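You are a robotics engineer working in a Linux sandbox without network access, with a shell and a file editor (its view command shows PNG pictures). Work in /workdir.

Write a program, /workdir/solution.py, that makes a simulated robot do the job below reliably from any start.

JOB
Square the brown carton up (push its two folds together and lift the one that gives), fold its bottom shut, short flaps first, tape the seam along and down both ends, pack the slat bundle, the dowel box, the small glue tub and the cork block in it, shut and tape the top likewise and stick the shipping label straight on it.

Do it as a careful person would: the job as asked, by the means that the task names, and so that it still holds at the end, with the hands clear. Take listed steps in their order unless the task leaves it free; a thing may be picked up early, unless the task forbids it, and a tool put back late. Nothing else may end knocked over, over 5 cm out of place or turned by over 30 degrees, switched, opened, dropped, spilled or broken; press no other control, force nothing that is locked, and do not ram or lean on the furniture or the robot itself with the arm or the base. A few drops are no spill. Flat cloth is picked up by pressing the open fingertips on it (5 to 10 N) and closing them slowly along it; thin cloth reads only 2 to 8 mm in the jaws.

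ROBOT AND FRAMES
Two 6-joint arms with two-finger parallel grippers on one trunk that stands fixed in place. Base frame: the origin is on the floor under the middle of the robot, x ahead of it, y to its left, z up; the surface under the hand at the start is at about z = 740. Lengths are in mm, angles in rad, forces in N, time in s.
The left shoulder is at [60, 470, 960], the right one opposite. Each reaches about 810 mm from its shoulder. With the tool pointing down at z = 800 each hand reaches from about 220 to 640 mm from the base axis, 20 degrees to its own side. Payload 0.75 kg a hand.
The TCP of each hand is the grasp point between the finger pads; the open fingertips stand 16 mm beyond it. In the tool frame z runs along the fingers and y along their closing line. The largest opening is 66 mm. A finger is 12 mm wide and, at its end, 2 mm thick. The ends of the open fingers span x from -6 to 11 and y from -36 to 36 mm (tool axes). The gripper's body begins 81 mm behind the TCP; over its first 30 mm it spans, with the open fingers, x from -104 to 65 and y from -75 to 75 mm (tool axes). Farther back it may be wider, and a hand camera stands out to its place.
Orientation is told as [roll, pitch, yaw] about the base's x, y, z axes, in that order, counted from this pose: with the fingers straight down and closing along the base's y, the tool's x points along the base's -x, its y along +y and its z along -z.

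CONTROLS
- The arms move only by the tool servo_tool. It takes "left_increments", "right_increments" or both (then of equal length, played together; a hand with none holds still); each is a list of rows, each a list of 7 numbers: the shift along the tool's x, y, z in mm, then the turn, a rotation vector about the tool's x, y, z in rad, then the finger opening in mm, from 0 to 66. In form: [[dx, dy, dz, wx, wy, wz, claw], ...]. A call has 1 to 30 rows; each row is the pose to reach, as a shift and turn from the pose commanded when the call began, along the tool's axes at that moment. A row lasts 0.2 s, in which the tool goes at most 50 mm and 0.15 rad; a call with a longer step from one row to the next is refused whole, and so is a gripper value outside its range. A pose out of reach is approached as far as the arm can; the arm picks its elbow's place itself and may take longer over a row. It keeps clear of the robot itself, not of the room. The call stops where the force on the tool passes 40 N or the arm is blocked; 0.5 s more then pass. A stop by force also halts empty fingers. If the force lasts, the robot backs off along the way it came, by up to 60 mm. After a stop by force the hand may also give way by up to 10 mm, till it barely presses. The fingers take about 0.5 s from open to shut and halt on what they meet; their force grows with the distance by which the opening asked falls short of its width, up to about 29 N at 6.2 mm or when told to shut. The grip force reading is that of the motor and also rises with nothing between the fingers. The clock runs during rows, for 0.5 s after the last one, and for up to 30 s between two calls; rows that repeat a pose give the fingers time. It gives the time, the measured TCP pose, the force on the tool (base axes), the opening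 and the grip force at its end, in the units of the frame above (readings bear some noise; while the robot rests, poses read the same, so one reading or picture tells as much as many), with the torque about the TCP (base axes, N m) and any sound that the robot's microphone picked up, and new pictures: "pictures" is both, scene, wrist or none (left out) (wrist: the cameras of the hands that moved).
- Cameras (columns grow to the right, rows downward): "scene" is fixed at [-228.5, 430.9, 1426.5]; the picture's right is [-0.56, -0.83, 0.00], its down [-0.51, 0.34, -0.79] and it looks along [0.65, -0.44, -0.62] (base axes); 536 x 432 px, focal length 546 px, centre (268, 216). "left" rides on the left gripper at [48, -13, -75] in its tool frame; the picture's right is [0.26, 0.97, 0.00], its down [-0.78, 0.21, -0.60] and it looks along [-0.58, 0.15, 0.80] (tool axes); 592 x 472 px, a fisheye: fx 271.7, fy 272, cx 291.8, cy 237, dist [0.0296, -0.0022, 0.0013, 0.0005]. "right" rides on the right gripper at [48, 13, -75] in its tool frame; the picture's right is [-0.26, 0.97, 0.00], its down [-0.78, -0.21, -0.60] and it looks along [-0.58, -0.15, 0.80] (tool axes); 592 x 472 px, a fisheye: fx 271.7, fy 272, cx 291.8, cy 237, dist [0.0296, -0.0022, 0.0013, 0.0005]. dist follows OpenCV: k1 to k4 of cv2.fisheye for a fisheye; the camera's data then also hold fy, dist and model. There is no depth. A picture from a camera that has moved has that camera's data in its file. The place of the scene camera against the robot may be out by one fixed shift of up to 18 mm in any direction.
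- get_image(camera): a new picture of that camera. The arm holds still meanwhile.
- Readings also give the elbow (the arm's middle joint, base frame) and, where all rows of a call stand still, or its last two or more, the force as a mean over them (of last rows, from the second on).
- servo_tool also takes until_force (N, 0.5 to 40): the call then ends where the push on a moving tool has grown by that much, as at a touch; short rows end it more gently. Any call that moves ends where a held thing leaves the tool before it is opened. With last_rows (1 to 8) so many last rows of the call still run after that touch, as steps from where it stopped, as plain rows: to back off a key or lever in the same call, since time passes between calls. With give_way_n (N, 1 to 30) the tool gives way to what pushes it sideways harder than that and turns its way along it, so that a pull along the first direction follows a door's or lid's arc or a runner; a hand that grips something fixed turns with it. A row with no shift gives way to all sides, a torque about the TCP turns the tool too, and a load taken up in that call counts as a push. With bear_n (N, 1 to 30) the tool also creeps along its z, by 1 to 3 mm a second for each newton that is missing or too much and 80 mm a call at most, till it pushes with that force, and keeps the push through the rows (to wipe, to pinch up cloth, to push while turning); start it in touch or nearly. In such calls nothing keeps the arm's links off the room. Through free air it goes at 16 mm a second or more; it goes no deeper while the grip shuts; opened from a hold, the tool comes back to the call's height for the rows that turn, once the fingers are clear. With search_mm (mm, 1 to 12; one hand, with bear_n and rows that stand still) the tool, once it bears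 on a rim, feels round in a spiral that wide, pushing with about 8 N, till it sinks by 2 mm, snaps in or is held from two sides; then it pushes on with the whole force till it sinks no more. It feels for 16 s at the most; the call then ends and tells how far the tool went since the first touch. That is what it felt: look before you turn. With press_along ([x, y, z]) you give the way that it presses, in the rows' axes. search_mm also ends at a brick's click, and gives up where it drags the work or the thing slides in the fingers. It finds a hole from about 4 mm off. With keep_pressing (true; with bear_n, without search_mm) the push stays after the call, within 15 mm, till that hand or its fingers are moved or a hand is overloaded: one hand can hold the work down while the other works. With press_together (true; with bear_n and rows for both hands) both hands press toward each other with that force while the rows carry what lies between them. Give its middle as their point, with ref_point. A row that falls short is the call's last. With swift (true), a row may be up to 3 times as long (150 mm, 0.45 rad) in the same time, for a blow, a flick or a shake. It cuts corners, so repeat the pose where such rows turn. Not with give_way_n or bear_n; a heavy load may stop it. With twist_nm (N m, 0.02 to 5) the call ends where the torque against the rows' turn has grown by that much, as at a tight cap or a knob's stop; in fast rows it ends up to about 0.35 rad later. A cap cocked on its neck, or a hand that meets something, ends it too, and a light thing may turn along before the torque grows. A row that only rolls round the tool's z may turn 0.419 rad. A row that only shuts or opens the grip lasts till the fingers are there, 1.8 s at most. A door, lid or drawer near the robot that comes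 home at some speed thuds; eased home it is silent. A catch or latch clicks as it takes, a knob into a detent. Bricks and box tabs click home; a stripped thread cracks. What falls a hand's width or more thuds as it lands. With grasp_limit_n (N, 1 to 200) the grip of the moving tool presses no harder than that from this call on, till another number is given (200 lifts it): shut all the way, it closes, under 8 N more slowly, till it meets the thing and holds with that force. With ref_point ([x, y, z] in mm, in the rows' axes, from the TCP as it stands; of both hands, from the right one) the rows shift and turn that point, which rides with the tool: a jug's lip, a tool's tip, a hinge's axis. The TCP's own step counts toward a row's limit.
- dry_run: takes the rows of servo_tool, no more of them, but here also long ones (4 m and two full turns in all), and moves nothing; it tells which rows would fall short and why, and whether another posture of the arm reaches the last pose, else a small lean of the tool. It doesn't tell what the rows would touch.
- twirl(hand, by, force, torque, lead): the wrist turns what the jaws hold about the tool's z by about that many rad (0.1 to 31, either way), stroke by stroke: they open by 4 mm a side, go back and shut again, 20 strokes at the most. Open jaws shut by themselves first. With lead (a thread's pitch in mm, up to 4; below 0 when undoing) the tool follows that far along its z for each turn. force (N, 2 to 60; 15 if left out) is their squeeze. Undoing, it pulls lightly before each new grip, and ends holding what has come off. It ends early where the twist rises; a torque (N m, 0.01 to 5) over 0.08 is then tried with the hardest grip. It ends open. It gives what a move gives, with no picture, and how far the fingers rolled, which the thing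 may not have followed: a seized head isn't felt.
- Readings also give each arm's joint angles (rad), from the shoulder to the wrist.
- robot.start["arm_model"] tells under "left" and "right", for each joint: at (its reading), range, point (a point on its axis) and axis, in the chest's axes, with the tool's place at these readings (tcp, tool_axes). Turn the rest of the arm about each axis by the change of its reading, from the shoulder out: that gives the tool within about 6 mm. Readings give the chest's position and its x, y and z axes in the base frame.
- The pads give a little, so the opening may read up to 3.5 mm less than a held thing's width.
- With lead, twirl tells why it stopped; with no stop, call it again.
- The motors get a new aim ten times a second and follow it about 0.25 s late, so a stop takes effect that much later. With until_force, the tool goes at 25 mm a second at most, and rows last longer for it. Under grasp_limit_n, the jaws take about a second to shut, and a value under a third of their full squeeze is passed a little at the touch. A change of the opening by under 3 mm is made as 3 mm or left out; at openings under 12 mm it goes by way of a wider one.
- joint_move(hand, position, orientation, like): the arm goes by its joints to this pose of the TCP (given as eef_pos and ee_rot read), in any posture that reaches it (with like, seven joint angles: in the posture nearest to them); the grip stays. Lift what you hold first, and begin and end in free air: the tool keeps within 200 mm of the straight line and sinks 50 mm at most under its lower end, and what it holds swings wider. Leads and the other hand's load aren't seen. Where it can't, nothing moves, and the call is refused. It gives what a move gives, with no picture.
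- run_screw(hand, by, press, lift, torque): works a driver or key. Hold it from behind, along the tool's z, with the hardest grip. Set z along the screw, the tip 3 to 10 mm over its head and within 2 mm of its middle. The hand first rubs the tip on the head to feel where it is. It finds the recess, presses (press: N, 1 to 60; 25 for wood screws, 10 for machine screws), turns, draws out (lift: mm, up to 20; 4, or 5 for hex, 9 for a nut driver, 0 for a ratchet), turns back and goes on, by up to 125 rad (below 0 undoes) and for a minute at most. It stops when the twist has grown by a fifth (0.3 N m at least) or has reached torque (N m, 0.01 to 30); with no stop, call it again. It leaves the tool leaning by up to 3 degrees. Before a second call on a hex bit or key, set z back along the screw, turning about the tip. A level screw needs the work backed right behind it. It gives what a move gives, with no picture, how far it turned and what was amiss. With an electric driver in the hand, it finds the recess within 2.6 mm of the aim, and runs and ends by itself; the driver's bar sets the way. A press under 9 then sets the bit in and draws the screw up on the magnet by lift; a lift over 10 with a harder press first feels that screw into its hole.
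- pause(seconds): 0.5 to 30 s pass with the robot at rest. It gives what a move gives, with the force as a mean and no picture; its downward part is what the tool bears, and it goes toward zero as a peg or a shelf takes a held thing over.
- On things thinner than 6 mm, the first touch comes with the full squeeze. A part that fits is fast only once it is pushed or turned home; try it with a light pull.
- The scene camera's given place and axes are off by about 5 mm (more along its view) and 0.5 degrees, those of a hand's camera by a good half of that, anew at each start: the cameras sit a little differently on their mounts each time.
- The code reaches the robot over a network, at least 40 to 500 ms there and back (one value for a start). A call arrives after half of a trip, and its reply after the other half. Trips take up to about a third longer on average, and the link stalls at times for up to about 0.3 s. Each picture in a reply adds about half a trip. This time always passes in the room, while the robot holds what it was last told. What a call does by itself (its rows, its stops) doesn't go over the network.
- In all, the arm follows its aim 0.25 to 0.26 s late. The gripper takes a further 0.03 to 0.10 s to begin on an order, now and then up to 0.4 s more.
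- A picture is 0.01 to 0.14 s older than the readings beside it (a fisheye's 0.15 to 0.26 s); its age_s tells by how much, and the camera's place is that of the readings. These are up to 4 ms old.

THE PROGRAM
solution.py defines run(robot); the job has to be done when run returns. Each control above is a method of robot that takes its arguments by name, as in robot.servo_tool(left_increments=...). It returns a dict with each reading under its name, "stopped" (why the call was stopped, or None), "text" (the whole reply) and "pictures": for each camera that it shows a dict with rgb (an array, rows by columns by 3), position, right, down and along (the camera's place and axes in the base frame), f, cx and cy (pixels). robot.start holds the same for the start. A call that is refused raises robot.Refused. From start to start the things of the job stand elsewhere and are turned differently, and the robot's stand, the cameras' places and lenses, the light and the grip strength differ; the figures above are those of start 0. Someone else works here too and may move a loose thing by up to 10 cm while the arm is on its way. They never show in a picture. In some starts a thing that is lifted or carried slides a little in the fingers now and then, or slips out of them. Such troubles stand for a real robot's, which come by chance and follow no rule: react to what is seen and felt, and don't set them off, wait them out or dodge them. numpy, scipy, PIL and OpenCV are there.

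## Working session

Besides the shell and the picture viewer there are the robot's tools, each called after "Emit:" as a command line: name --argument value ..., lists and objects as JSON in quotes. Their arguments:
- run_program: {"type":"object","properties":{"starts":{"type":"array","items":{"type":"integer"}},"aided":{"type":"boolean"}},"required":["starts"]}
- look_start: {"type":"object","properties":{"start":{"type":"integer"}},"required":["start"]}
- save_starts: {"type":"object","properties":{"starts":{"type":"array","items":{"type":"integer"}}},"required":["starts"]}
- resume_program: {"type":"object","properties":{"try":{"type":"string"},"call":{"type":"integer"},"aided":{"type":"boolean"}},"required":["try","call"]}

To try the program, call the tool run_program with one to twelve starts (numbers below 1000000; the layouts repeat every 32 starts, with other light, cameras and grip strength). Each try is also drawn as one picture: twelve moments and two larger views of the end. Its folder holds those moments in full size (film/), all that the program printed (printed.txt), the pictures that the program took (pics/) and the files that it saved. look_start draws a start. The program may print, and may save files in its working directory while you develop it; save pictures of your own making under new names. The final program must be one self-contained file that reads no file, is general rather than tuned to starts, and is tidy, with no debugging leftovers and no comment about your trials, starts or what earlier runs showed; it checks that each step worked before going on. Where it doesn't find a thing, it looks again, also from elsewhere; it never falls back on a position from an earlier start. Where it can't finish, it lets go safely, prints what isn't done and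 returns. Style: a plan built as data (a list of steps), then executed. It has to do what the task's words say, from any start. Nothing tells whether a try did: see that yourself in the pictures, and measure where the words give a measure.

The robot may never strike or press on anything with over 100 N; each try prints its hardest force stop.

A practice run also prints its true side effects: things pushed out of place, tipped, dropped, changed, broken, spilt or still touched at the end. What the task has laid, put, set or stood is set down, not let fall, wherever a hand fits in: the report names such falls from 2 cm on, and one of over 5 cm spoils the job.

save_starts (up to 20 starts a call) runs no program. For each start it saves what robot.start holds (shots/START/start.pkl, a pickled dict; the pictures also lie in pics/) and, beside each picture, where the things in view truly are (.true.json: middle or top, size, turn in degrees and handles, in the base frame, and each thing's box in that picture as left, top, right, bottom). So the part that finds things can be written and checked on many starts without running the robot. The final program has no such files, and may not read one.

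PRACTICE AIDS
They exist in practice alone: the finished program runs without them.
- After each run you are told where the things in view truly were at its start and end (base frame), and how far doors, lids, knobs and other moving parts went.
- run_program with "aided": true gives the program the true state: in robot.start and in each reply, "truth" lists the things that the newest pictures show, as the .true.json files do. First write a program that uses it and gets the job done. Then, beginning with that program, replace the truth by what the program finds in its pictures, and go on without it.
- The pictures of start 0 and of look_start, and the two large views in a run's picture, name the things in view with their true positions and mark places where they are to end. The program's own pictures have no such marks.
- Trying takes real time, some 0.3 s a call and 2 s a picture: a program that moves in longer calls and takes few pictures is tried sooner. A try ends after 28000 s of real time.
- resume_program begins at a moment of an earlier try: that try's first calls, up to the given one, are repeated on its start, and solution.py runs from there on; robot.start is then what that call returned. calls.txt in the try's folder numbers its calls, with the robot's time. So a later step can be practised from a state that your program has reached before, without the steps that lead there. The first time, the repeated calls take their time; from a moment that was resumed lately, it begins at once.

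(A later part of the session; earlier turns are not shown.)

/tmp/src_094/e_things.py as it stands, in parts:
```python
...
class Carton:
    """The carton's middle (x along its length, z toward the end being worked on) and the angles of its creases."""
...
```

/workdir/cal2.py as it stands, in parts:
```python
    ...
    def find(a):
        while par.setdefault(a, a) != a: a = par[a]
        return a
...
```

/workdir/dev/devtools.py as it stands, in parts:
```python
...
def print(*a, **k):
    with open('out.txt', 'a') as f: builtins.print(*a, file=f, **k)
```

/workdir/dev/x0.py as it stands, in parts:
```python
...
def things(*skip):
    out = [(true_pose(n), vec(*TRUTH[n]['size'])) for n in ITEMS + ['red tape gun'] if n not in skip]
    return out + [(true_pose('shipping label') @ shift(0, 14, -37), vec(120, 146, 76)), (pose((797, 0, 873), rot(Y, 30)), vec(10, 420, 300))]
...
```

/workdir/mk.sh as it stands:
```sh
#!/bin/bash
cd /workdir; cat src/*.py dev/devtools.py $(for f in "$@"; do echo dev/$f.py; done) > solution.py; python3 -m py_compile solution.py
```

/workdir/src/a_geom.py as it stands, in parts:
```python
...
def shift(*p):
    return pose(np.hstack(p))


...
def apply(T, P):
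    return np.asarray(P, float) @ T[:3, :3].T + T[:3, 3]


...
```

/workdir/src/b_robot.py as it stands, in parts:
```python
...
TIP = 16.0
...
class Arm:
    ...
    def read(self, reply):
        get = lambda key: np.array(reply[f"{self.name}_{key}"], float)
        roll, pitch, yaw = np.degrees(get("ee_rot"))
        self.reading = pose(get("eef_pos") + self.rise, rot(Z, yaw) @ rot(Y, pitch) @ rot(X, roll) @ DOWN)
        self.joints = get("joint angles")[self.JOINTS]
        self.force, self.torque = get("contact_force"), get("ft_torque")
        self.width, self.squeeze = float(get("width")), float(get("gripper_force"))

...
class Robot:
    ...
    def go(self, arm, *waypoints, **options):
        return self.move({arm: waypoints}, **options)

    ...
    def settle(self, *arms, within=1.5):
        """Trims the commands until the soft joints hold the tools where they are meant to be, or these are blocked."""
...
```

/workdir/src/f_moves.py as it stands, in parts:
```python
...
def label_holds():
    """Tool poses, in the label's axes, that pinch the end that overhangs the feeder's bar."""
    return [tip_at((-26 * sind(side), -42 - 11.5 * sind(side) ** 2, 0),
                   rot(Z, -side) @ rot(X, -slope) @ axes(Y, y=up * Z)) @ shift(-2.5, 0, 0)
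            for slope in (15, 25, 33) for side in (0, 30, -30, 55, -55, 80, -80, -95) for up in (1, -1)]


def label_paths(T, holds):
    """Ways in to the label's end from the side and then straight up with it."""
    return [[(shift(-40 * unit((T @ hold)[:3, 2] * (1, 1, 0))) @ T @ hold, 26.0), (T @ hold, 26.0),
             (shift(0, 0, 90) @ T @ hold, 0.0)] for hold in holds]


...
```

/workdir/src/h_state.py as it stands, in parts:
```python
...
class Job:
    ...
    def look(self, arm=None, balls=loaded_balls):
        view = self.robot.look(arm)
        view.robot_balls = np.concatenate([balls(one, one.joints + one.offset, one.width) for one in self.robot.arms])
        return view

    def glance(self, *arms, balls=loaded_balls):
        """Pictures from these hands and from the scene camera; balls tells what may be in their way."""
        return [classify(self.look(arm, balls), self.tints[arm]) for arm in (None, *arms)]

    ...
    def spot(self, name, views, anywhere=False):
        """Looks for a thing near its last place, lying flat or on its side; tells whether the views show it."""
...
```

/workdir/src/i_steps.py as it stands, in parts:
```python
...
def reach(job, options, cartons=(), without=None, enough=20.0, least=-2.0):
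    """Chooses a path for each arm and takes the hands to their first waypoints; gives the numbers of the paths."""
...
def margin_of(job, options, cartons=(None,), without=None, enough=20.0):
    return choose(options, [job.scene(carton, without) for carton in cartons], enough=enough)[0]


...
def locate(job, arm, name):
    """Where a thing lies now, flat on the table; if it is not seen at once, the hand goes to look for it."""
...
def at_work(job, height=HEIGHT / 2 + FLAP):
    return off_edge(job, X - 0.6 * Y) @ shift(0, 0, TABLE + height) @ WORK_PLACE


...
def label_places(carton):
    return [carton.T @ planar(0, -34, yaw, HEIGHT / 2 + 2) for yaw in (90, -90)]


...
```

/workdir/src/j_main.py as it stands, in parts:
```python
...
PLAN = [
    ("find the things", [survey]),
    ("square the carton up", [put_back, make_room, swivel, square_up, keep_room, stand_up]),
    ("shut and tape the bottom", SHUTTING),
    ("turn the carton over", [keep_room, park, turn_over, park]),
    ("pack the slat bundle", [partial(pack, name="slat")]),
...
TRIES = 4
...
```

```bash
cd /workdir && cat > dev/y5.py <<'EOF'
STOP = 2; TRIES = 1; SHIFT = 0
def probe_label(job):
    robot, right = job.robot, job.robot.right
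    shut = Carton(at_work(job, 47), 90, [90] * 8)
    holds = [hold for hold in label_holds() if any(margin_of(job, {right: label_paths(T, [hold])}, [shut]) > 6 for T in label_places(shut))]
    T = locate(job, right, "feeder")
    number = reach(job, {right: label_paths(T, holds)}, without="feeder", enough=10)[right]
    job.spot("feeder", job.glance(right))
    F = job.things["feeder"]; H = holds[number]
    print('hold', I(apply(H, TIP * Z)), H[:3, 2].round(2), H[:3, 1].round(2))
    for dy in (-6, -3, 0, 3, 6, 9, 12):
        path = label_paths(F @ shift(0, dy, 0), holds)[number]
        for waypoint in path[:2]:
            robot.go(right, waypoint, step=10, hold=2); robot.settle(right)
        e = (right.now - right.aim)[:3, 3] @ F[:3, :3]
        if dy == 0: job.look(right)
        robot.go(right, 0.0, hold=5)
        print('dy', dy, 'err', I(e), '|', I((right.now - right.aim)[:3, 3] @ F[:3, :3]), 'w', right.width, right.squeeze)
        w = right.width
        job.look(right)
        robot.go(right, 26.0, hold=3); robot.go(right, path[0], step=10)
        if w > 4: break
PLAN[1] = ('probe', [probe_label])
EOF
./mk.sh rep y5; python3 - <<'EOF'
import pickle,glob
for d in sorted(glob.glob('/workdir/runs/100_start*'))[:12]:
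    try: t=open(d+'/printed.txt').read()
    except: continue
    i=t.find('L#',t.find('CK 8.9'))
    print(d[-8:], t[i-2:i+330].replace('\n',' | ') if 'CK 8.9' in t else '-')
EOF
```

```text
start161 -
start162 -
start163 -
start164 -
start171 -
start172 -
start174 -
start178 -
start184 -
start185 -
start186 -
start187 -
```

Emit:
run_program --starts '[1033,1020,1034,1021,1024,1030]' --aided true

```text
start 1033: the program ran to its end; ended at 132 s after 63 calls; force stops 0; side effects: none; picture: runs/102_start1033/film.png
truly, at the start (base frame, mm): brown carton middle [516.0, -37.0, 742.0], turned -92.0 degrees; slat bundle middle [433.0, 175.0, 755.0], turned -1.0 degrees; brown carton inside top [476.0, -35.0, 818.0], turned -92.0 degrees; dowel box middle [434.0, 341.0, 757.0], turned 102.0 degrees; small glue tub middle [639.0, 296.0, 757.0], turned 82.0 degrees; cork block middle [571.0, 197.0, 754.0], turned 129.0 degrees; shipping label middle [534.0, -564.0, 815.0], turned -117.0 degrees; brown carton back bottom flap middle [426.0, -183.0, 751.0], turned to 0.0 degrees (shut 90.0, open 0.0); brown carton back wall middle [510.0, -187.0, 751.0], turned to 178.0 degrees (shut 90.0, open 0.0); brown carton front bottom flap middle [432.0, -34.0, 742.0], turned to 0.0 degrees (shut 90.0, open 0.0); brown carton left bottom flap middle [437.0, 1.0, 748.0], turned to 0.0 degrees (shut 90.0, open 0.0); brown carton left wall middle [517.0, -2.0, 748.0], turned to 2.0 degrees (shut 90.0, open 0.0); brown carton back top flap middle [594.0, -190.0, 751.0], turned to 0.0 degrees (shut 90.0, open 0.0); brown carton front top flap middle [600.0, -40.0, 742.0], turned to 0.0 degrees (shut 90.0, open 0.0); brown carton left top flap middle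 [597.0, -5.0, 748.0], turned to 0.0 degrees (shut 90.0, open 0.0); red tape gun middle [509.0, -398.0, 769.0], turned -3.0 degrees
truly, at the end (base frame, mm): brown carton middle [516.0, -37.0, 742.0], turned -92.0 degrees; slat bundle middle [433.0, 175.0, 755.0], turned -1.0 degrees; brown carton inside top [476.0, -35.0, 818.0], turned -92.0 degrees; dowel box middle [434.0, 341.0, 757.0], turned 102.0 degrees; small glue tub middle [639.0, 296.0, 757.0], turned 82.0 degrees; cork block middle [571.0, 197.0, 754.0], turned 129.0 degrees; shipping label middle [534.0, -563.0, 815.0], turned -117.0 degrees; label feeder middle [557.0, -575.0, 777.0], turned -117.0 degrees; red tape gun middle [509.0, -398.0, 769.0], turned -3.0 degrees; brown carton back wall middle [510.0, -187.0, 751.0], turned to 178.0 degrees (shut 90.0, open 0.0); brown carton back bottom flap middle [426.0, -183.0, 751.0], turned to 0.0 degrees (shut 90.0, open 0.0)
truly, parts that move: brown carton back bottom flap turns from 90 (shut) to 0 (open) degrees: 0 at the start, 0 to 0 on the way, 0 at the end; brown carton back wall turns from 90 (shut) to 0 (open) degrees: 178 at the start, 178 to 178 on the way, 178 at the end; brown carton front bottom flap turns from 90 (shut) to 0 (open) degrees: 0 at the start, 0 to 0 on the way, 0 at the end; brown carton left bottom flap turns from 90 (shut) to 0 (open) degrees: 0 at the start, 0 to 0 on the way, 0 at the end; brown carton left wall turns from 90 (shut) to 0 (open) degrees: 2 at the start, 2 to 2 on the way, 2 at the end; brown carton back top flap turns from 90 (shut) to 0 (open) degrees: 0 at the start, 0 to 0 on the way, 0 at the end; brown carton front top flap turns from 90 (shut) to 0 (open) degrees: 0 at the start, 0 to 0 on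 the way, 0 at the end; brown carton left top flap turns from 90 (shut) to 0 (open) degrees: 0 at the start, 0 to 0 on the way, 0 at the end

start 1020: the program ran to its end; ended at 264 s after 143 calls; force stops 0; side effects: none; picture: runs/102_start1020/film.png
truly, at the start (base frame, mm): brown carton middle [443.0, 93.0, 742.0], turned -112.0 degrees; slat bundle middle [471.0, 339.0, 755.0], turned -102.0 degrees; brown carton inside top [407.0, 108.0, 818.0], turned -112.0 degrees; dowel box middle [669.0, 334.0, 757.0], turned 46.0 degrees; small glue tub middle [588.0, 217.0, 757.0], turned -137.0 degrees; cork block middle [319.0, 467.0, 754.0], turned 74.0 degrees; shipping label middle [532.0, -424.0, 815.0], turned -98.0 degrees; brown carton left bottom flap middle [382.0, 156.0, 748.0], turned to 0.0 degrees (shut 90.0, open 0.0); brown carton front bottom flap middle [366.0, 125.0, 742.0], turned to 0.0 degrees (shut 90.0, open 0.0); brown carton back bottom flap middle [309.0, -14.0, 751.0], turned to 0.0 degrees (shut 90.0, open 0.0); brown carton left wall middle [457.0, 126.0, 748.0], turned to 2.0 degrees (shut 90.0, open 0.0); brown carton back wall middle [387.0, -45.0, 751.0], turned to 178.0 degrees (shut 90.0, open 0.0); brown carton back top flap middle [464.0, -77.0, 751.0], turned to 0.0 degrees (shut 90.0, open 0.0); brown carton left top flap middle [531.0, 96.0, 748.0], turned to 0.0 degrees (shut 90.0, open 0.0); brown carton front top flap middle [521.0, 62.0, 742.0], turned to 0.0 degrees (shut 90.0, open 0.0)
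truly, at the end (base frame, mm): brown carton middle [443.0, 93.0, 742.0], turned -112.0 degrees; slat bundle middle [471.0, 339.0, 755.0], turned -102.0 degrees; brown carton inside top [407.0, 108.0, 818.0], turned -112.0 degrees; dowel box middle [669.0, 334.0, 757.0], turned 46.0 degrees; small glue tub middle [588.0, 217.0, 757.0], turned -137.0 degrees; cork block middle [319.0, 467.0, 754.0], turned 74.0 degrees; shipping label middle [532.0, -423.0, 815.0], turned -98.0 degrees; label feeder middle [558.0, -427.0, 777.0], turned -98.0 degrees; red tape gun middle [539.0, -250.0, 769.0], turned 4.0 degrees; brown carton left bottom flap middle [382.0, 156.0, 748.0], turned to 0.0 degrees (shut 90.0, open 0.0); brown carton front bottom flap middle [366.0, 125.0, 742.0], turned to 0.0 degrees (shut 90.0, open 0.0); brown carton left wall middle [457.0, 126.0, 748.0], turned to 2.0 degrees (shut 90.0, open 0.0); brown carton back top flap middle [464.0, -77.0, 751.0], turned to 0.0 degrees (shut 90.0, open 0.0); brown carton right wall middle [373.0, -78.0, 744.0], turned to 2.0 degrees (shut 90.0, open 0.0)
truly, parts that move: brown carton left bottom flap turns from 90 (shut) to 0 (open) degrees: 0 at the start, 0 to 0 on the way, 0 at the end; brown carton front bottom flap turns from 90 (shut) to 0 (open) degrees: 0 at the start, 0 to 0 on the way, 0 at the end; brown carton back bottom flap turns from 90 (shut) to 0 (open) degrees: 0 at the start, 0 to 0 on the way, 0 at the end; brown carton left wall turns from 90 (shut) to 0 (open) degrees: 2 at the start, 2 to 2 on the way, 2 at the end; brown carton back wall turns from 90 (shut) to 0 (open) degrees: 178 at the start, 178 to 178 on the way, 178 at the end; brown carton back top flap turns from 90 (shut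) to 0 (open) degrees: 0 at the start, 0 to 0 on the way, 0 at the end; brown carton left top flap turns from 90 (shut) to 0 (open) degrees: 0 at the start, 0 to 0 on the way, 0 at the end; brown carton front top flap turns from 90 (shut) to 0 (open) degrees: 0 at the start, 0 to 0 on the way, 0 at the end

start 1034: the program ran to its end; ended at 170 s after 93 calls; force stops 0; side effects: pk label is still touched; picture: runs/102_start1034/film.png
truly, at the start (base frame, mm): brown carton middle [330.0, 74.0, 742.0], turned -95.0 degrees; slat bundle middle [370.0, 307.0, 755.0], turned 158.0 degrees; brown carton inside top [290.0, 78.0, 818.0], turned -95.0 degrees; dowel box middle [331.0, 418.0, 757.0], turned -168.0 degrees; small glue tub middle [510.0, 393.0, 757.0], turned -55.0 degrees; cork block middle [574.0, 178.0, 754.0], turned 155.0 degrees; shipping label middle [503.0, -483.0, 815.0], turned -92.0 degrees; brown carton back wall middle [317.0, -75.0, 751.0], turned to 178.0 degrees (shut 90.0, open 0.0); brown carton back top flap middle [400.0, -82.0, 751.0], turned to 0.0 degrees (shut 90.0, open 0.0); brown carton back bottom flap middle [233.0, -68.0, 751.0], turned to 0.0 degrees (shut 90.0, open 0.0); brown carton front top flap middle [413.0, 67.0, 742.0], turned to 0.0 degrees (shut 90.0, open 0.0); brown carton left wall middle [333.0, 109.0, 748.0], turned to 2.0 degrees (shut 90.0, open 0.0); brown carton left top flap middle [412.0, 102.0, 748.0], turned to 0.0 degrees (shut 90.0, open 0.0); brown carton front bottom flap middle [246.0, 81.0, 742.0], turned to 0.0 degrees (shut 90.0, open 0.0); red tape gun middle [448.0, -270.0, 769.0], turned 16.0 degrees; brown carton left bottom flap middle [253.0, 116.0, 748.0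], turned to 0.0 degrees (shut 90.0, open 0.0)
truly, at the end (base frame, mm): brown carton middle [330.0, 74.0, 742.0], turned -95.0 degrees; slat bundle middle [370.0, 307.0, 755.0], turned 158.0 degrees; brown carton inside top [290.0, 78.0, 818.0], turned -95.0 degrees; dowel box middle [331.0, 418.0, 757.0], turned -168.0 degrees; small glue tub middle [510.0, 393.0, 757.0], turned -55.0 degrees; cork block middle [574.0, 178.0, 754.0], turned 155.0 degrees; shipping label middle [501.0, -522.0, 827.0], turned -89.0 degrees; label feeder middle [528.0, -483.0, 777.0], turned -92.0 degrees; red tape gun middle [448.0, -270.0, 769.0], turned 16.0 degrees; brown carton left wall middle [333.0, 109.0, 748.0], turned to 2.0 degrees (shut 90.0, open 0.0); brown carton left top flap middle [412.0, 102.0, 748.0], turned to 0.0 degrees (shut 90.0, open 0.0); brown carton left bottom flap middle [253.0, 116.0, 748.0], turned to 0.0 degrees (shut 90.0, open 0.0)
truly, parts that move: brown carton back wall turns from 90 (shut) to 0 (open) degrees: 178 at the start, 178 to 178 on the way, 178 at the end; brown carton back top flap turns from 90 (shut) to 0 (open) degrees: 0 at the start, 0 to 0 on the way, 0 at the end; brown carton back bottom flap turns from 90 (shut) to 0 (open) degrees: 0 at the start, 0 to 0 on the way, 0 at the end; brown carton front top flap turns from 90 (shut) to 0 (open) degrees: 0 at the start, 0 to 0 on the way, 0 at the end; brown carton left wall turns from 90 (shut) to 0 (open) degrees: 2 at the start, 2 to 2 on the way, 2 at the end; brown carton left top flap turns from 90 (shut) to 0 (open) degrees: 0 at the start, 0 to 0 on the way, 0 at the end; brown carton front bottom flap turns from 90 (shut) to 0 (open) degrees: 0 at the start, 0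 to 0 on the way, 0 at the end; brown carton left bottom flap turns from 90 (shut) to 0 (open) degrees: 0 at the start, 0 to 0 on the way, 0 at the end

start 1021: the program ran to its end; ended at 218 s after 102 calls; force stops 0; side effects: none; picture: runs/102_start1021/film.png
truly, at the start (base frame, mm): brown carton middle [434.0, 49.0, 742.0], turned -85.0 degrees; slat bundle middle [601.0, 235.0, 755.0], turned -178.0 degrees; brown carton inside top [395.0, 46.0, 818.0], turned -85.0 degrees; dowel box middle [449.0, 251.0, 757.0], turned -52.0 degrees; small glue tub middle [623.0, 342.0, 757.0], turned -123.0 degrees; cork block middle [516.0, 387.0, 754.0], turned -1.0 degrees; shipping label middle [520.0, -482.0, 815.0], turned -56.0 degrees; brown carton back bottom flap middle [363.0, -107.0, 751.0], turned to 0.0 degrees (shut 90.0, open 0.0); brown carton front bottom flap middle [351.0, 43.0, 742.0], turned to 0.0 degrees (shut 90.0, open 0.0); brown carton back wall middle [447.0, -100.0, 751.0], turned to 178.0 degrees (shut 90.0, open 0.0); brown carton left bottom flap middle [352.0, 78.0, 748.0], turned to 0.0 degrees (shut 90.0, open 0.0); brown carton left wall middle [432.0, 84.0, 748.0], turned to 2.0 degrees (shut 90.0, open 0.0); brown carton left top flap middle [511.0, 91.0, 748.0], turned to 0.0 degrees (shut 90.0, open 0.0); brown carton back top flap middle [530.0, -93.0, 751.0], turned to 0.0 degrees (shut 90.0, open 0.0); brown carton front top flap middle [518.0, 56.0, 742.0], turned to 0.0 degrees (shut 90.0, open 0.0)
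truly, at the end (base frame, mm): brown carton middle [434.0, 49.0, 742.0], turned -85.0 degrees; slat bundle middle [601.0, 235.0, 755.0], turned -178.0 degrees; brown carton inside top [395.0, 46.0, 818.0], turned -85.0 degrees; dowel box middle [449.0, 251.0, 757.0], turned -52.0 degrees; small glue tub middle [623.0, 342.0, 757.0], turned -123.0 degrees; cork block middle [516.0, 387.0, 754.0], turned -1.0 degrees; shipping label middle [520.0, -482.0, 815.0], turned -56.0 degrees; label feeder middle [542.0, -468.0, 777.0], turned -56.0 degrees; red tape gun middle [563.0, -278.0, 769.0], turned -2.0 degrees; brown carton right bottom flap middle [370.0, -142.0, 744.0], turned to -0.0 degrees (shut 90.0, open 0.0); brown carton back wall middle [447.0, -100.0, 751.0], turned to 178.0 degrees (shut 90.0, open 0.0); brown carton back bottom flap middle [363.0, -107.0, 751.0], turned to 0.0 degrees (shut 90.0, open 0.0); brown carton left wall middle [432.0, 84.0, 748.0], turned to 2.0 degrees (shut 90.0, open 0.0); brown carton left bottom flap middle [352.0, 78.0, 748.0], turned to 0.0 degrees (shut 90.0, open 0.0); brown carton back top flap middle [530.0, -93.0, 751.0], turned to 0.0 degrees (shut 90.0, open 0.0); brown carton left top flap middle [511.0, 91.0, 748.0], turned to 0.0 degrees (shut 90.0, open 0.0)
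truly, parts that move: brown carton back bottom flap turns from 90 (shut) to 0 (open) degrees: 0 at the start, 0 to 0 on the way, 0 at the end; brown carton front bottom flap turns from 90 (shut) to 0 (open) degrees: 0 at the start, 0 to 0 on the way, 0 at the end; brown carton back wall turns from 90 (shut) to 0 (open) degrees: 178 at the start, 178 to 178 on the way, 178 at the end; brown carton left bottom flap turns from 90 (shut) to 0 (open) degrees: 0 at the start, 0 to 0 on the way, 0 at the end; brown carton left wall turns from 90 (shut) to 0 (open) degrees: 2 at the start, 2 to 2 on the way, 2 at the end; brown carton left top flap turns from 90 (shut) to 0 (open) degrees: 0 at the start, 0 to 0 on the way, 0 at the end; brown carton back top flap turns from 90 (shut) to 0 (open) degrees: 0 at the start, 0 to 0 on the way, 0 at the end; brown carton front top flap turns from 90 (shut) to 0 (open) degrees: 0 at the start, 0 to 0 on the way, 0 at the end

start 1024: the program ran to its end; ended at 169 s after 97 calls; force stops 0; side effects: none; picture: runs/102_start1024/film.png
truly, at the start (base frame, mm): brown carton middle [425.0, 41.0, 742.0], turned -72.0 degrees; slat bundle middle [485.0, 257.0, 755.0], turned 96.0 degrees; brown carton inside top [388.0, 29.0, 818.0], turned -72.0 degrees; dowel box middle [342.0, 241.0, 757.0], turned 29.0 degrees; small glue tub middle [594.0, 127.0, 757.0], turned -51.0 degrees; cork block middle [408.0, 394.0, 754.0], turned -35.0 degrees; shipping label middle [438.0, -535.0, 815.0], turned -85.0 degrees; brown carton back bottom flap middle [392.0, -127.0, 751.0], turned to 0.0 degrees (shut 90.0, open 0.0); brown carton front bottom flap middle [346.0, 15.0, 742.0], turned to 0.0 degrees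 (shut 90.0, open 0.0); brown carton left bottom flap middle [339.0, 50.0, 748.0], turned to 0.0 degrees (shut 90.0, open 0.0); brown carton back wall middle [472.0, -101.0, 751.0], turned to 178.0 degrees (shut 90.0, open 0.0); brown carton left wall middle [414.0, 75.0, 748.0], turned to 2.0 degrees (shut 90.0, open 0.0); brown carton back top flap middle [552.0, -75.0, 751.0], turned to 0.0 degrees (shut 90.0, open 0.0); brown carton front top flap middle [505.0, 67.0, 742.0], turned to 0.0 degrees (shut 90.0, open 0.0); brown carton left top flap middle [490.0, 99.0, 748.0], turned to 0.0 degrees (shut 90.0, open 0.0); red tape gun middle [488.0, -379.0, 769.0], turned 2.0 degrees
truly, at the end (base frame, mm): brown carton middle [425.0, 41.0, 742.0], turned -72.0 degrees; slat bundle middle [485.0, 257.0, 755.0], turned 96.0 degrees; brown carton inside top [388.0, 29.0, 818.0], turned -72.0 degrees; dowel box middle [342.0, 241.0, 757.0], turned 29.0 degrees; small glue tub middle [594.0, 127.0, 757.0], turned -51.0 degrees; cork block middle [408.0, 394.0, 754.0], turned -35.0 degrees; shipping label middle [438.0, -536.0, 815.0], turned -85.0 degrees; label feeder middle [464.0, -533.0, 777.0], turned -85.0 degrees; red tape gun middle [488.0, -379.0, 769.0], turned 2.0 degrees; brown carton left top flap middle [490.0, 99.0, 748.0], turned to 0.0 degrees (shut 90.0, open 0.0); brown carton left wall middle [414.0, 75.0, 748.0], turned to 2.0 degrees (shut 90.0, open 0.0)
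truly, parts that move: brown carton back bottom flap turns from 90 (shut) to 0 (open) degrees: 0 at the start, 0 to 0 on the way, 0 at the end; brown carton front bottom flap turns from 90 (shut) to 0 (open) degrees: 0 at the start, 0 to 0 on the way, 0 at the end; brown carton left bottom flap turns from 90 (shut) to 0 (open) degrees: 0 at the start, 0 to 0 on the way, 0 at the end; brown carton back wall turns from 90 (shut) to 0 (open) degrees: 178 at the start, 178 to 178 on the way, 178 at the end; brown carton left wall turns from 90 (shut) to 0 (open) degrees: 2 at the start, 2 to 2 on the way, 2 at the end; brown carton back top flap turns from 90 (shut) to 0 (open) degrees: 0 at the start, 0 to 0 on the way, 0 at the end; brown carton front top flap turns from 90 (shut) to 0 (open) degrees: 0 at the start, 0 to 0 on the way, 0 at the end; brown carton left top flap turns from 90 (shut) to 0 (open) degrees: 0 at the start, 0 to 0 on the way, 0 at the end

start 1030: the program ran to its end; ended at 148 s after 79 calls; force stops 0; side effects: none; picture: runs/102_start1030/film.png
truly, at the start (base frame, mm): brown carton middle [432.0, 159.0, 742.0], turned -96.0 degrees; slat bundle middle [372.0, 365.0, 755.0], turned -10.0 degrees; brown carton inside top [393.0, 163.0, 818.0], turned -96.0 degrees; dowel box middle [328.0, 547.0, 757.0], turned -101.0 degrees; small glue tub middle [505.0, 551.0, 757.0], turned 64.0 degrees; cork block middle [518.0, 361.0, 754.0], turned 89.0 degrees; shipping label middle [482.0, -364.0, 815.0], turned -117.0 degrees; brown carton back bottom flap middle [335.0, 18.0, 751.0], turned to 0.0 degrees (shut 90.0, open 0.0); brown carton back wall middle [418.0, 10.0, 751.0], turned to 178.0 degrees (shut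 90.0, open 0.0); brown carton front bottom flap middle [349.0, 167.0, 742.0], turned to 0.0 degrees (shut 90.0, open 0.0); brown carton left bottom flap middle [356.0, 202.0, 748.0], turned to 0.0 degrees (shut 90.0, open 0.0); brown carton back top flap middle [501.0, 2.0, 751.0], turned to 0.0 degrees (shut 90.0, open 0.0); brown carton left wall middle [436.0, 194.0, 748.0], turned to 2.0 degrees (shut 90.0, open 0.0); red tape gun middle [457.0, -186.0, 769.0], turned 8.0 degrees; brown carton front top flap middle [516.0, 151.0, 742.0], turned to 0.0 degrees (shut 90.0, open 0.0); brown carton left top flap middle [515.0, 187.0, 748.0], turned to 0.0 degrees (shut 90.0, open 0.0)
truly, at the end (base frame, mm): brown carton middle [432.0, 159.0, 742.0], turned -96.0 degrees; slat bundle middle [372.0, 365.0, 755.0], turned -10.0 degrees; brown carton inside top [393.0, 163.0, 818.0], turned -96.0 degrees; dowel box middle [328.0, 547.0, 757.0], turned -101.0 degrees; small glue tub middle [505.0, 551.0, 757.0], turned 64.0 degrees; cork block middle [518.0, 361.0, 754.0], turned 89.0 degrees; shipping label middle [482.0, -365.0, 815.0], turned -116.0 degrees; label feeder middle [505.0, -376.0, 777.0], turned -116.0 degrees; red tape gun middle [457.0, -186.0, 769.0], turned 8.0 degrees; brown carton left bottom flap middle [356.0, 202.0, 748.0], turned to 0.0 degrees (shut 90.0, open 0.0); brown carton left wall middle [436.0, 194.0, 748.0], turned to 2.0 degrees (shut 90.0, open 0.0); brown carton front bottom flap middle [349.0, 167.0, 742.0], turned to 0.0 degrees (shut 90.0, open 0.0); brown carton left top flap middle [515.0, 187.0, 748.0], turned to 0.0 degrees (shut 90.0, open 0.0); brown carton front top flap middle [516.0, 151.0, 742.0], turned to 0.0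 degrees (shut 90.0, open 0.0); brown carton back wall middle [418.0, 10.0, 751.0], turned to 178.0 degrees (shut 90.0, open 0.0); brown carton back top flap middle [501.0, 2.0, 751.0], turned to 0.0 degrees (shut 90.0, open 0.0)
truly, parts that move: brown carton back bottom flap turns from 90 (shut) to 0 (open) degrees: 0 at the start, 0 to 0 on the way, 0 at the end; brown carton back wall turns from 90 (shut) to 0 (open) degrees: 178 at the start, 178 to 178 on the way, 178 at the end; brown carton front bottom flap turns from 90 (shut) to 0 (open) degrees: 0 at the start, 0 to 0 on the way, 0 at the end; brown carton left bottom flap turns from 90 (shut) to 0 (open) degrees: 0 at the start, 0 to 0 on the way, 0 at the end; brown carton back top flap turns from 90 (shut) to 0 (open) degrees: 0 at the start, 0 to 0 on the way, 0 at the end; brown carton left wall turns from 90 (shut) to 0 (open) degrees: 2 at the start, 2 to 2 on the way, 2 at the end; brown carton front top flap turns from 90 (shut) to 0 (open) degrees: 0 at the start, 0 to 0 on the way, 0 at the end; brown carton left top flap turns from 90 (shut) to 0 (open) degrees: 0 at the start, 0 to 0 on the way, 0 at the end
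```

```bash
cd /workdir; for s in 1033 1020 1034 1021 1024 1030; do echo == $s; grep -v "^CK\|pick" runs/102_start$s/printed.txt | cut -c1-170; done
```

```text
== 1033
== 1020
== 1034
== 1021
== 1024
== 1030
```

```bash
cd /workdir && ls -la runs/102_start1033/ | head -20; cat runs/102_start1033/printed.txt | head -30; cat f.py | head -30
```

```text
total 27360
drwxr-xr-x   4 agent agent     4096 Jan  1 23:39 .
drwxr-xr-x 215 agent agent    12288 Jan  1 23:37 ..
-rw-r--r--   1 agent agent     1294 Jan  1  1970 calls.txt
-rw-r--r--   1 agent agent    11359 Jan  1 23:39 ck_131.8_462.pkl
-rw-r--r--   1 agent agent    11179 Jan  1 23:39 ck_78.0_374.pkl
drwxr-xr-x   2 agent agent     4096 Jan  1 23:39 film
-rw-r--r--   1 agent agent  1189723 Jan  1  1970 film.png
-rw-r--r--   1 agent agent 26635360 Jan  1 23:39 log.pkl
-rw-r--r--   1 agent agent      481 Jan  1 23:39 out.txt
drwxr-xr-x   2 agent agent     4096 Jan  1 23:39 pics
-rw-r--r--   1 agent agent        0 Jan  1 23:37 printed.txt
-rw-r--r--   1 agent agent   129723 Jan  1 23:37 solution.py
"""f.py [run] [start] : compact view of out.txt files (anomalies only; A=1 for all)"""
import sys, glob, os, re
n = int(sys.argv[1]) if len(sys.argv) > 1 else max(int(d[:3]) for d in os.listdir('/workdir/runs'))
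skip = os.environ.get('SKIP', '').split(',')
for d in sorted(glob.glob(f"/workdir/runs/{n:03d}_start{sys.argv[2] if len(sys.argv) > 2 else '*'}")):
    o = ['\n==' + d[14:]]
    for l in open(d + '/out.txt'):
        l = re.sub(r' +', ' ', re.sub(r'array|np.float64|[][()]', '', l)).strip().replace('. ', ' '); w = l.split()
        if not w or w[0].split('#')[0] in skip: continue
        if not os.environ.get('A'):
            if w[0] == 'pick' and float(w[1]) > -0.5 or w[0] in ('rise', 'style') or l == 'slide 130' or 'heard: snap' in l: continue
            if w[0] == 'F' and 'edge' in l and min(map(float, w[2::3])) > .35: continue
            if w[0] == 'found' and max(map(float, w[2::2])) < 3: continue
            if w[0][:2] == 'C#' and 'TRUE' not in l and float(w[2]) > .42: continue
            if w[0][:2] == 'L#' and float(w[3]) > .4 and 'TILT' not in l and ('e' not in w or max(abs(int(x.strip('y'))) for x in w[w.index('e') + 1:]) < 4): continue
        if w[0] == 'CK': l = f"<{w[2]} {w[4]}>"
        o.append(l.replace('rip, ', 'r').replace('rip', 'r').replace('stopped in row', 'row')[:300])
    print(o[0]); print('; '.join(o[1:]))
```

```bash
cd /workdir && A=1 SKIP=pick,F,rise,found python3 f.py 102
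```

```text
==102_start1020
<survey 89>; L#91 feeder 13 0.37 532 -427 813 y-98 e -2 0 -2 y-0; L#96 feeder 13 0.38 533 -424 813 y-100 e -1 3 -2 y-2; hold 26 -51 0 -0.96 -0.08 -0.26 -0.26 -0.02 0.97; dy -6 err 1 0 -1 | 1 0 2 w 0.0 33.0; dy -3 err -1 0 -1 | -1 0 2 w 0.0 32.0; dy 0 err 0 0 0 | -1 0 2 w 0.0 32.5; dy 3 err -1 -1 -1 | -1 -1 2 w 0.0 32.7; dy 6 err 1 1 0 | 1 0 2 w 0.0 32.7; dy 9 err -1 0 1 | -4 0 3 w 5.2 33.1; <probe_label 143>; ALL DONE 34

==102_start1021
<survey 46>; L#48 feeder 61 0.51 520 -480 815 y-57 e 0 0 0 y-1; L#55 feeder 57 0.51 520 -478 817 y-56 e 0 3 2 y-0; hold -2 -42 0 0 0.97 -0.26 0 -0.26 -0.97; dy -6 err 0 0 0 | 0 1 4 w 0.6 32.7; dy -3 err 0 0 0 | 0 1 4 w 0.1 30.4; dy 0 err 0 0 -1 | 1 1 5 w 0.0 32.4; dy 3 err 1 0 -1 | 1 1 4 w 0.1 33.3; dy 6 err 0 0 0 | 1 0 3 w 0.0 32.8; dy 9 err 1 0 0 | 2 0 -1 w 4.0 32.7; dy 12 err 1 0 0 | 1 0 -2 w 4.6 32.8; <probe_label 102>; ALL DONE 29

==102_start1024
<survey 46>; L#48 feeder 57 0.53 439 -536 814 y-85 e -1 -2 -1 y-0; L#53 feeder 37 0.50 437 -533 816 y-84 e -3 2 1 y1; hold 26 -51 0 -0.96 -0.08 -0.26 -0.26 -0.02 0.97; dy -6 err 1 -1 1 | 0 -2 2 w 0.0 20.2; dy -3 err 0 0 1 | 0 -1 2 w 0.2 22.4; dy 0 err -1 0 0 | -1 0 2 w 0.2 22.5; dy 3 err 0 1 1 | -1 1 2 w 0.2 23.5; dy 6 err 1 0 1 | 0 0 2 w 0.2 22.8; dy 9 err 1 1 -1 | 0 0 -2 w 7.0 22.6; <probe_label 97>; ALL DONE 28

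==102_start1030
<survey 46>; L#48 feeder 32 0.45 483 -367 814 y-117 e -1 0 -1 y0; L#54 feeder 15 0.41 491 -367 814 y-120 e 7 -1 -1 y-3; hold 26 -51 0 -0.96 -0.08 -0.26 -0.26 -0.02 0.97; dy -6 err 0 0 0 | -1 1 2 w 0.0 32.9; dy -3 err 1 0 0 | 1 0 2 w 0.0 33.5; dy 0 err 0 -1 0 | -1 -1 0 w 6.8 32.8; <probe_label 79>; ALL DONE 28

==102_start1033
<survey 46>; L#48 feeder 47 0.53 545 -567 813 y-116 e 9 -5 -2 y0; L#54 feeder 28 0.44 544 -564 816 y-117 e 8 -1 1 y-0; hold 26 -51 0 -0.96 -0.08 -0.26 -0.26 -0.02 0.97; dy -6 err 0 1 -1 | 0 0 -3 w 6.5 33.8; <probe_label 63>; ALL DONE 29

==102_start1034
<survey 46>; L#48 feeder 81 0.57 493 -486 814 y-92 e -1 -1 -1 y0; L#53 feeder 45 0.49 492 -486 814 y-92 e -1 -1 -1 y0; hold 26 -51 0 -0.96 -0.08 -0.26 -0.26 -0.02 0.97; dy -6 err -1 -1 -1 | -1 -1 2 w 0.0 32.5; dy -3 err 0 -1 -1 | -1 0 3 w 0.0 32.4; dy 0 err 0 0 0 | 0 0 3 w 0.0 32.7; dy 3 err 0 1 0 | 0 1 3 w 0.0 32.7; dy 6 err 0 0 0 | 0 0 3 w 0.0 32.5; dy 9 err -1 1 0 | -2 -1 -2 w 5.0 32.9; <probe_label 93>; ALL DONE 29
```

```bash
cd /workdir; sed -n 1,175p src/g_sight.py; A=1 python3 f.py 102 1033 | cut -c1-300; A=1 python3 f.py 102 1030 | cut -c1-300;  A=1 python3 f.py 102 1020 | cut -c1-700
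```

```text
# ---------------------------------------------------------------- seeing

# Log ratios of red to green and of green to blue in per cent, counted from those of the table. The robot is grey.
TINTS = dict(grey=(-8, -11), slate=(-20, -23), blue=(-36, -40), green=(-50, 14), mint=(-29, -3), table=(0, 0),
             tan=(5, 16), orange=(20, 48), red=(58, 0))
COLOURS = [*TINTS, "white"]
CARD = "tan orange"
TABLE_AREA = (490, 0), (340, 720)

# The height of each thing's middle over the table, and the boxes that it shows. A flat square stands for a disc.
LOOKS = dict(
    leaflet=(4, [("white", (15, 0, 0), (30, 420, 0))]),
    carton=(0, [(CARD, (0, -75, 5), (241, 370, 10))]),
    gun=(29, [("red", (-88, -17, 0), (129, 20, 26)), ("red", (35, 8, 27), (74, 74, 0)),
              ("orange red", (35, 8, 24), (110, 110, 0))]),
    feeder=(75, [("white", (0, 0, 0), (76, 114, 0)), ("slate blue white", (0, 26, -38), (120, 118, 74))]),
    slat=(15, [("blue slate", (0, 0, 0), (42, 46, 30)), ("tan orange white blue slate", (0, 0, 0), (140, 46, 30))]),
    dowel=(17, [("green mint", (0, 0, 0), (85, 52, 34))]),
    tub=(17, [("red", (0, 0, 17), (55, 55, 0))]),
    cork=(14, [(CARD, (0, 0, 0), (90, 50, 28))]),
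    label=(0, [("white", (0, 0, 0), (76, 114, 0))]))
LOOKS.update({f"fallen {name}": (SIZES[name][1] / 2, [(own, at, (x, z, y)) for own, at, (x, y, z) in LOOKS[name][1]])
              for name in ("slat", "dowel", "cork")})

# Places along and above the carton's middle that the tape has to cover, with the least contrast that it shows there.
TAPE_TRACK = np.array([(117, 14, 14), (117, 33, 14), *((x, 50, 32) for x in np.linspace(93, -93, 7)),
                       (-117, 33, 14), (-117, 14, 14)])


def shades_of(view):
    """For each pixel its two tints and its log brightness, in per cent."""
    red, green, blue = cv2.split(100 * np.log(cv2.GaussianBlur(view.rgb.astype(np.float32), (0, 0), 0.6) + 6))
    return cv2.merge([red - green, green - blue, green])


def sample(image, uv, how=cv2.INTER_LINEAR):
    values = cv2.remap(image, uv.reshape(len(uv), -1, 2).astype(np.float32), None, how)
    return values.reshape(uv.shape[:-1] + image.shape[2:])


def ground_grid(middle, half, pitch):
    xs, ys = (np.arange(m - h, m + h, pitch) for m, h in zip(middle, half))
    return np.stack(np.meshgrid(xs, ys, TABLE, indexing="ij"), -1)[:, :, 0]


def table_tint(views, points):
    shades = np.array([sample(shades_of(view), view.project(points)) for view in views])
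    return np.median(shades[shades[..., 2] > np.percentile(shades[..., 2], 95) - 45], 0)[:2]


def classify(view, tint):
    """Gives each pixel of the view the number of its colour."""
    view.shades = shades_of(view)
    tints = cv2.GaussianBlur(view.shades[..., :2], (0, 0), 0.8) - tint
    view.colours = np.argmin([((tints - t) ** 2).sum(2) for t in np.float32([*TINTS.values()])], 0).astype(np.uint8)
    view.colours[(view.colours < 2) & (view.shades[..., 2] > 505.0 + 25 * view.colours)] = COLOURS.index("white")
    view.colours[view.shades[..., 2] + view.shades[..., 0] < 350] = COLOURS.index("grey")
    return view


def near_edge(views):
    """How far ahead of the robot the table begins; the floor before it is darker."""
    grid = ground_grid((310, -30), (110, 250), 4)
    light = np.hstack([sample(view.shades, view.project(grid))[..., 2] for view in views])
    shown = np.hstack([sample(view.colours, view.project(grid), cv2.INTER_NEAREST) > 0 for view in views])
    dark = shown & (light < np.median(light[-5:][shown[-5:]]) - 50)
    return grid[np.argmax(np.cumsum(2 * dark.sum(1) - shown.sum(1))), 0, 0]


def among(colours, names):
    return np.array([colour in names.split() for colour in COLOURS])[colours]


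def colour_map(views, grid, names, screens=()):
    """For each point the share of the views that show one of these colours; near and steep views count most."""
    votes, total, screens = 0, 0, Solids(screens)
    for view in views:
        colours, sight = sample(view.colours, view.project(grid), cv2.INTER_NEAREST), view.eye - grid
        shown = (colours > 0) & ~screens.hide(grid.reshape(-1, 3), view.eye).reshape(colours.shape)
        weight = shown * (300 * sight[..., 2] / norm(sight) ** 2) ** 4
        votes, total = votes + weight * among(colours, names), total + weight
    return np.float32(votes / (total + 1e-4))


def search(views, looks, near=None, turns=(), screens=(), pitch=4.0):
    """The likeliest poses of a thing: anywhere on the table, or near a pose and turned from it by one of these."""
    height, parts = looks
    if near is None:
        grid, yaws = ground_grid(*TABLE_AREA, pitch), np.arange(-180, 180, 7.5)
    else:
        grid, yaws = ground_grid(near[:2, 3], (130 + parts[0][2][0],) * 2, pitch), heading(near[:, 0]) + turns
    scores = np.zeros((len(yaws), *grid.shape[:2]))
    for names, centre, size in parts:
        seen = colour_map(views, grid + (height + centre[2] + size[2] / 2) * Z, names, screens)
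        span = pitch * ((norm(vec(*centre[:2])) + norm(vec(*size[:2])) / 2 + 24) // pitch)
        around = ground_grid((pitch / 2, pitch / 2), (span + pitch / 2,) * 2, pitch)
        for score, yaw in zip(scores, yaws):
            local = (around @ rot(Z, yaw) - centre)[..., :2]
            out = norm(local) - size[0] / 2 if size[0] == size[1] else (abs(local) - vec(*size[:2]) / 2).max(2)
            inside, rim = out < 0, (out >= 0) & (out < 16)
            score += cv2.filter2D(seen, -1, inside / inside.sum() - rim / rim.sum(), borderType=cv2.BORDER_REPLICATE)
    scores[:, Solids(screens).distances(grid.reshape(-1, 3) + height * Z).reshape(grid.shape[:2]) < 8] = -1
    for _ in range(3):
        k, i, j = np.unravel_index(scores.argmax(), scores.shape)
        if scores[k, i, j] > 0.12 * len(parts):
            yield planar(*grid[i, j, :2], yaws[k], TABLE + height)
        scores[:, norm(grid - grid[i, j]) < 40] = -1


def edge_pieces(size):
    """Pairs of points that cut the edges of a box, or the rim of a disc, into short pieces."""
    if size[0] == size[1]:
        lines = [np.array([size[0] / 2 * vec(cosd(a), sind(a), 0) for a in range(0, 361, 15)])]
    else:
        corners = np.unique(CORNERS * size, axis=0)
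        lines = [np.linspace(a, b, int(np.sqrt(norm(a - b))))
                 for a, b in itertools.combinations(corners, 2) if (a != b).sum() == 1 and norm(a - b) > 12]
    return np.concatenate([np.stack([line[:-1], line[1:]], 1) for line in lines])


def visible(view, points, solids):
    return view.frames(points) & ~solids.hide(points, view.eye) & (view.past_robot(points) > -8)


def find_edges(view, pieces, inner, names, blur):
    """Looks across the pieces for edges that have one of these colours on their inner side.

    Gives for each piece the direction across it, how far off its edge is, how sure that is and whether it is in view.
    """
    middles, ends = pieces.mean(1), view.project(pieces)
    across = unit(np.cross(pieces[:, 1] - pieces[:, 0], middles - view.eye))
    across *= np.where(((middles - inner) * across).sum(1) < 0, -1, 1)[:, None]
    stride = view.project(middles + across) - view.project(middles)
    step = np.maximum(0.9 / np.maximum(norm(stride), 0.01), blur / 4)[:, None]
    offsets = np.arange(-13, 14) * step
    uv = np.linspace(ends[:, 0], ends[:, 1], 5, axis=1)[:, None] + (offsets[..., None] * stride[:, None])[:, :, None]
    shades, colours = sample(view.shades, uv), sample(view.colours, uv, cv2.INTER_NEAREST)
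    contrast = norm(np.median(shades[:, 2:] - shades[:, :-2], 2) * (1.5, 2, 1))
    before, peak, after = contrast[:, 1:-3], contrast[:, 2:-2], contrast[:, 3:-1]
    offsets = offsets[:, 3:-3] + step * (after - before) / np.maximum(4 * peak - 2 * before - 2 * after, 1e-3)
    weights = (peak >= np.maximum(before, after)) * peak ** 4 / (peak ** 4 + 10.0 ** 4)
    open_view = (colours > 0) | (view.past_robot(middles) > 10)[:, None, None]
    weights *= among(colours[:, :-6], names).mean(2) * (0.15 + 0.85 * open_view[:, 6:].mean(2))
    weights *= np.exp(-0.5 * offsets ** 2 / (blur ** 2 + step ** 2))
    sure = weights.sum(1)
    shown = open_view[:, 9:18].mean((1, 2)) > 0.7
    scale = np.hypot(blur, step)
    return across / scale, (weights * offsets).sum(1) / (sure + 1e-6) / scale[:, 0], sure, shown


def fit(views, model, spread, names, screens, blurs, start=0.0):
    """Moves the boxes that model(x) gives onto the edges in the views; x is expected within spread of zero.

    Gives a score, the share of the edges that were found, and x.
    """
    x, boxes = spread * 0 + start, model(spread * 0)
    local = [edge_pieces(size) for _, size in boxes]
    owner, local = np.repeat(range(len(boxes)), list(map(len, local))), np.concatenate(local)

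    def place(x):
        boxes = model(x)
        T = np.array([T for T, _ in boxes])[owner]
        return local @ T[:, :3, :3].transpose(0, 2, 1) + T[:, None, :3, 3], T[:, :3, 3], boxes

    for n, blur in enumerate(blurs):
        pieces, inner, boxes = place(x)
        middles, solids = pieces.mean(1), Solids([*boxes, *screens])
        if n % 4 == 0:
            motion = np.stack([place(x + e)[0].mean(1) - middles for e in np.eye(len(x))], -1)
        A, b, found, missed = np.diag(spread ** -2.0), -x / spread ** 2, 0, 0
        for view in views:
            k = visible(view, middles, solids)
            if k.any():

==102_start1033
F leaflet 0.41 F carton 0.51 F gun 0.61 F feeder 0.45 F slat 0.65 F dowel 0.71 F tub 0.74 F cork 0.61 edge 296.0; rise 1.2; found gun 2.2 feeder 0.8 slat 1.3 dowel 0.6 tub 0.2 cork 0.3; <survey 46>; L#48 feeder 47 0.53 545 -567 813 y-116 e 9 -5 -2 y0; pick 9.5 r6; L#54 feeder 28 0.44 544 -564 816 y-

==102_start1030
F leaflet 0.43 F carton 0.59 F gun 0.73 F feeder 0.45 F slat 0.56 F dowel 0.65 F tub 0.76 F cork 0.68 edge 200.0; rise 2.1; found gun 1.5 feeder 1.4 slat 0.6 dowel 1.1 tub 0.3 cork 1.1; <survey 46>; L#48 feeder 32 0.45 483 -367 814 y-117 e -1 0 -1 y0; pick 9.8 r2; L#54 feeder 15 0.41 491 -367 814 y-

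==102_start1020
F leaflet 0.17 F leaflet 0.46 F carton 0.62 F gun 0.77 F feeder 0.41 F slat 0.66 F dowel 0.76 F tub 0.79 F cork 0.64 edge 248.0; rise -0.3; found gun 0.9 feeder 0.7 slat 0.0 dowel 0.8 tub 0.4 cork 1.0; <survey 89>; L#91 feeder 13 0.37 532 -427 813 y-98 e -2 0 -2 y-0; pick 9.5 r6; L#96 feeder 13 0.38 533 -424 813 y-100 e -1 3 -2 y-2; hold 26 -51 0 -0.96 -0.08 -0.26 -0.26 -0.02 0.97; dy -6 err 1 0 -1 | 1 0 2 w 0.0 33.0; dy -3 err -1 0 -1 | -1 0 2 w 0.0 32.0; dy 0 err 0 0 0 | -1 0 2 w 0.0 32.5; dy 3 err -1 -1 -1 | -1 -1 2 w 0.0 32.7; dy 6 err 1 1 0 | 1 0 2 w 0.0 32.7; dy 9 err -1 0 1 | -4 0 3 w 5.2 33.1; <probe_label 143>; ALL DONE 34
```

```bash
cd /workdir && cat pt1.py | cut -c1-240; cat ct.py | cut -c1-240; cat py
```

```text
from tipfit import *
import time
NAMES = dict(slat='slat bundle', dowel='dowel box', tub='small glue tub', cork='cork block', gun='red tape gun', label='shipping label', carton='brown carton', leaflet='leaflet')
def prep(vs,more=()):
    for cam in ('left','right','scene'):
        t=table_tint([v for v in vs if v.name==cam])
        for v in [*vs,*more]:
            if v.name==cam: classify(v,t)
def tpose(th,k):
    t=th.get(NAMES[k])
    if t is None: return None
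    return planar(*t['centre'][:2],t['yaw']+90*(k in('carton','leaflet')),TABLE+LOOKS[k][0])
PAL=np.array([(0,0,0),(90,90,140),(0,0,255),(0,200,0),(150,120,120),(230,190,60),(255,120,0),(255,0,0),(255,255,255)],np.uint8)
def overlay(v,boxes,sc=1):
    im=up(v.rgb,sc).copy()
    for T,size in boxes:
        p=apply(T,edge_pieces(size)); k=in_sight(v,p.mean(1),boxes)
        for a,b in (((v.project(p[k])+.5)*sc-.5)*16).astype(int): cv2.line(im,tuple(a),tuple((a+b)//2),(0,255,255),1,cv2.LINE_AA,4)
    return im
if __name__=='__main__':
  for s in (0,2,5,9,19):
    r,vs=survey_of(82,s); t0=time.time(); prep(vs); th=vs[-1].truth; print(s,round(time.time()-t0,1))
    for k in LOOKS:
        t0=time.time(); c=list(search(vs,k)); t1=time.time(); G=tpose(th,k); T=c[0][1]
        if k=='carton' and T[0,0]<0: T=T@turn(Z,180,-75*Y)
        T,share=fit_thing(vs,k,T,vec(12,12,8,.1,.1,8))
        print(f'  {k:8}',np.round([a for a,b in c],2),f'{share:.2f}',T[:3,3].round() if G is None else f"{(T-G)[:3,3].round(1)} {wrap(heading(T[:,0])-heading(G[:,0]),180 if k in SIZES and k!='label' else 360):.1f}",f'{t1-t0:.1f}s {time.time
from o2 import *
def groups(run, s):
    L = runlog(run, s); vs = {v.call: v for v in views_of(run, s)}
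    for v in vs.values():
        if getattr(v, 'robot_balls', None) is None:
            b = [arm_balls(a, *v.hands[a.name][1:]) for a in (LA, RA)]; T, _, w = v.hands['right']
            v.robot_balls = np.concatenate(b + [placed(T @ inv(GUN_HOLD), GUN_BALLS)] * int(20 < w < 25 and v.step in ('tape_seam', 'put_back', 'take_gun', 'return_gun', 'make_room')))
    groups.views = vs
    for k, n, d in L:
        if k == 'carton':
            yield n, d, lambda n=n, d=d: [classify(vs[c], d['tints'][vs[c].name]) for c in (n - 2, n - 1, n)]
def crop(v, c, cs=(), size=330):
    uv = v.project(c.T[:3, 3] + 20 * Z).astype(int); r = 100 if v.arm is None else 220; im = up(v.rgb, 2)
    for k, col in zip(cs, ((0, 255, 0), (255, 0, 255))):
        for T, s in k.boxes()[4:8]: draw_box(im, v, T, s, col, 2)
    uv = np.clip(uv, r, np.array(v.rgb.shape[1::-1]) - r)
    return cv2.resize(cv2.getRectSubPix(im, (4 * r, 4 * r), tuple(map(float, 2 * uv))), (size, size), interpolation=cv2.INTER_AREA)
#!/bin/bash
cd /workdir; PYTHONPATH=$PYTHONPATH:/workdir exec python3 "$@"
```

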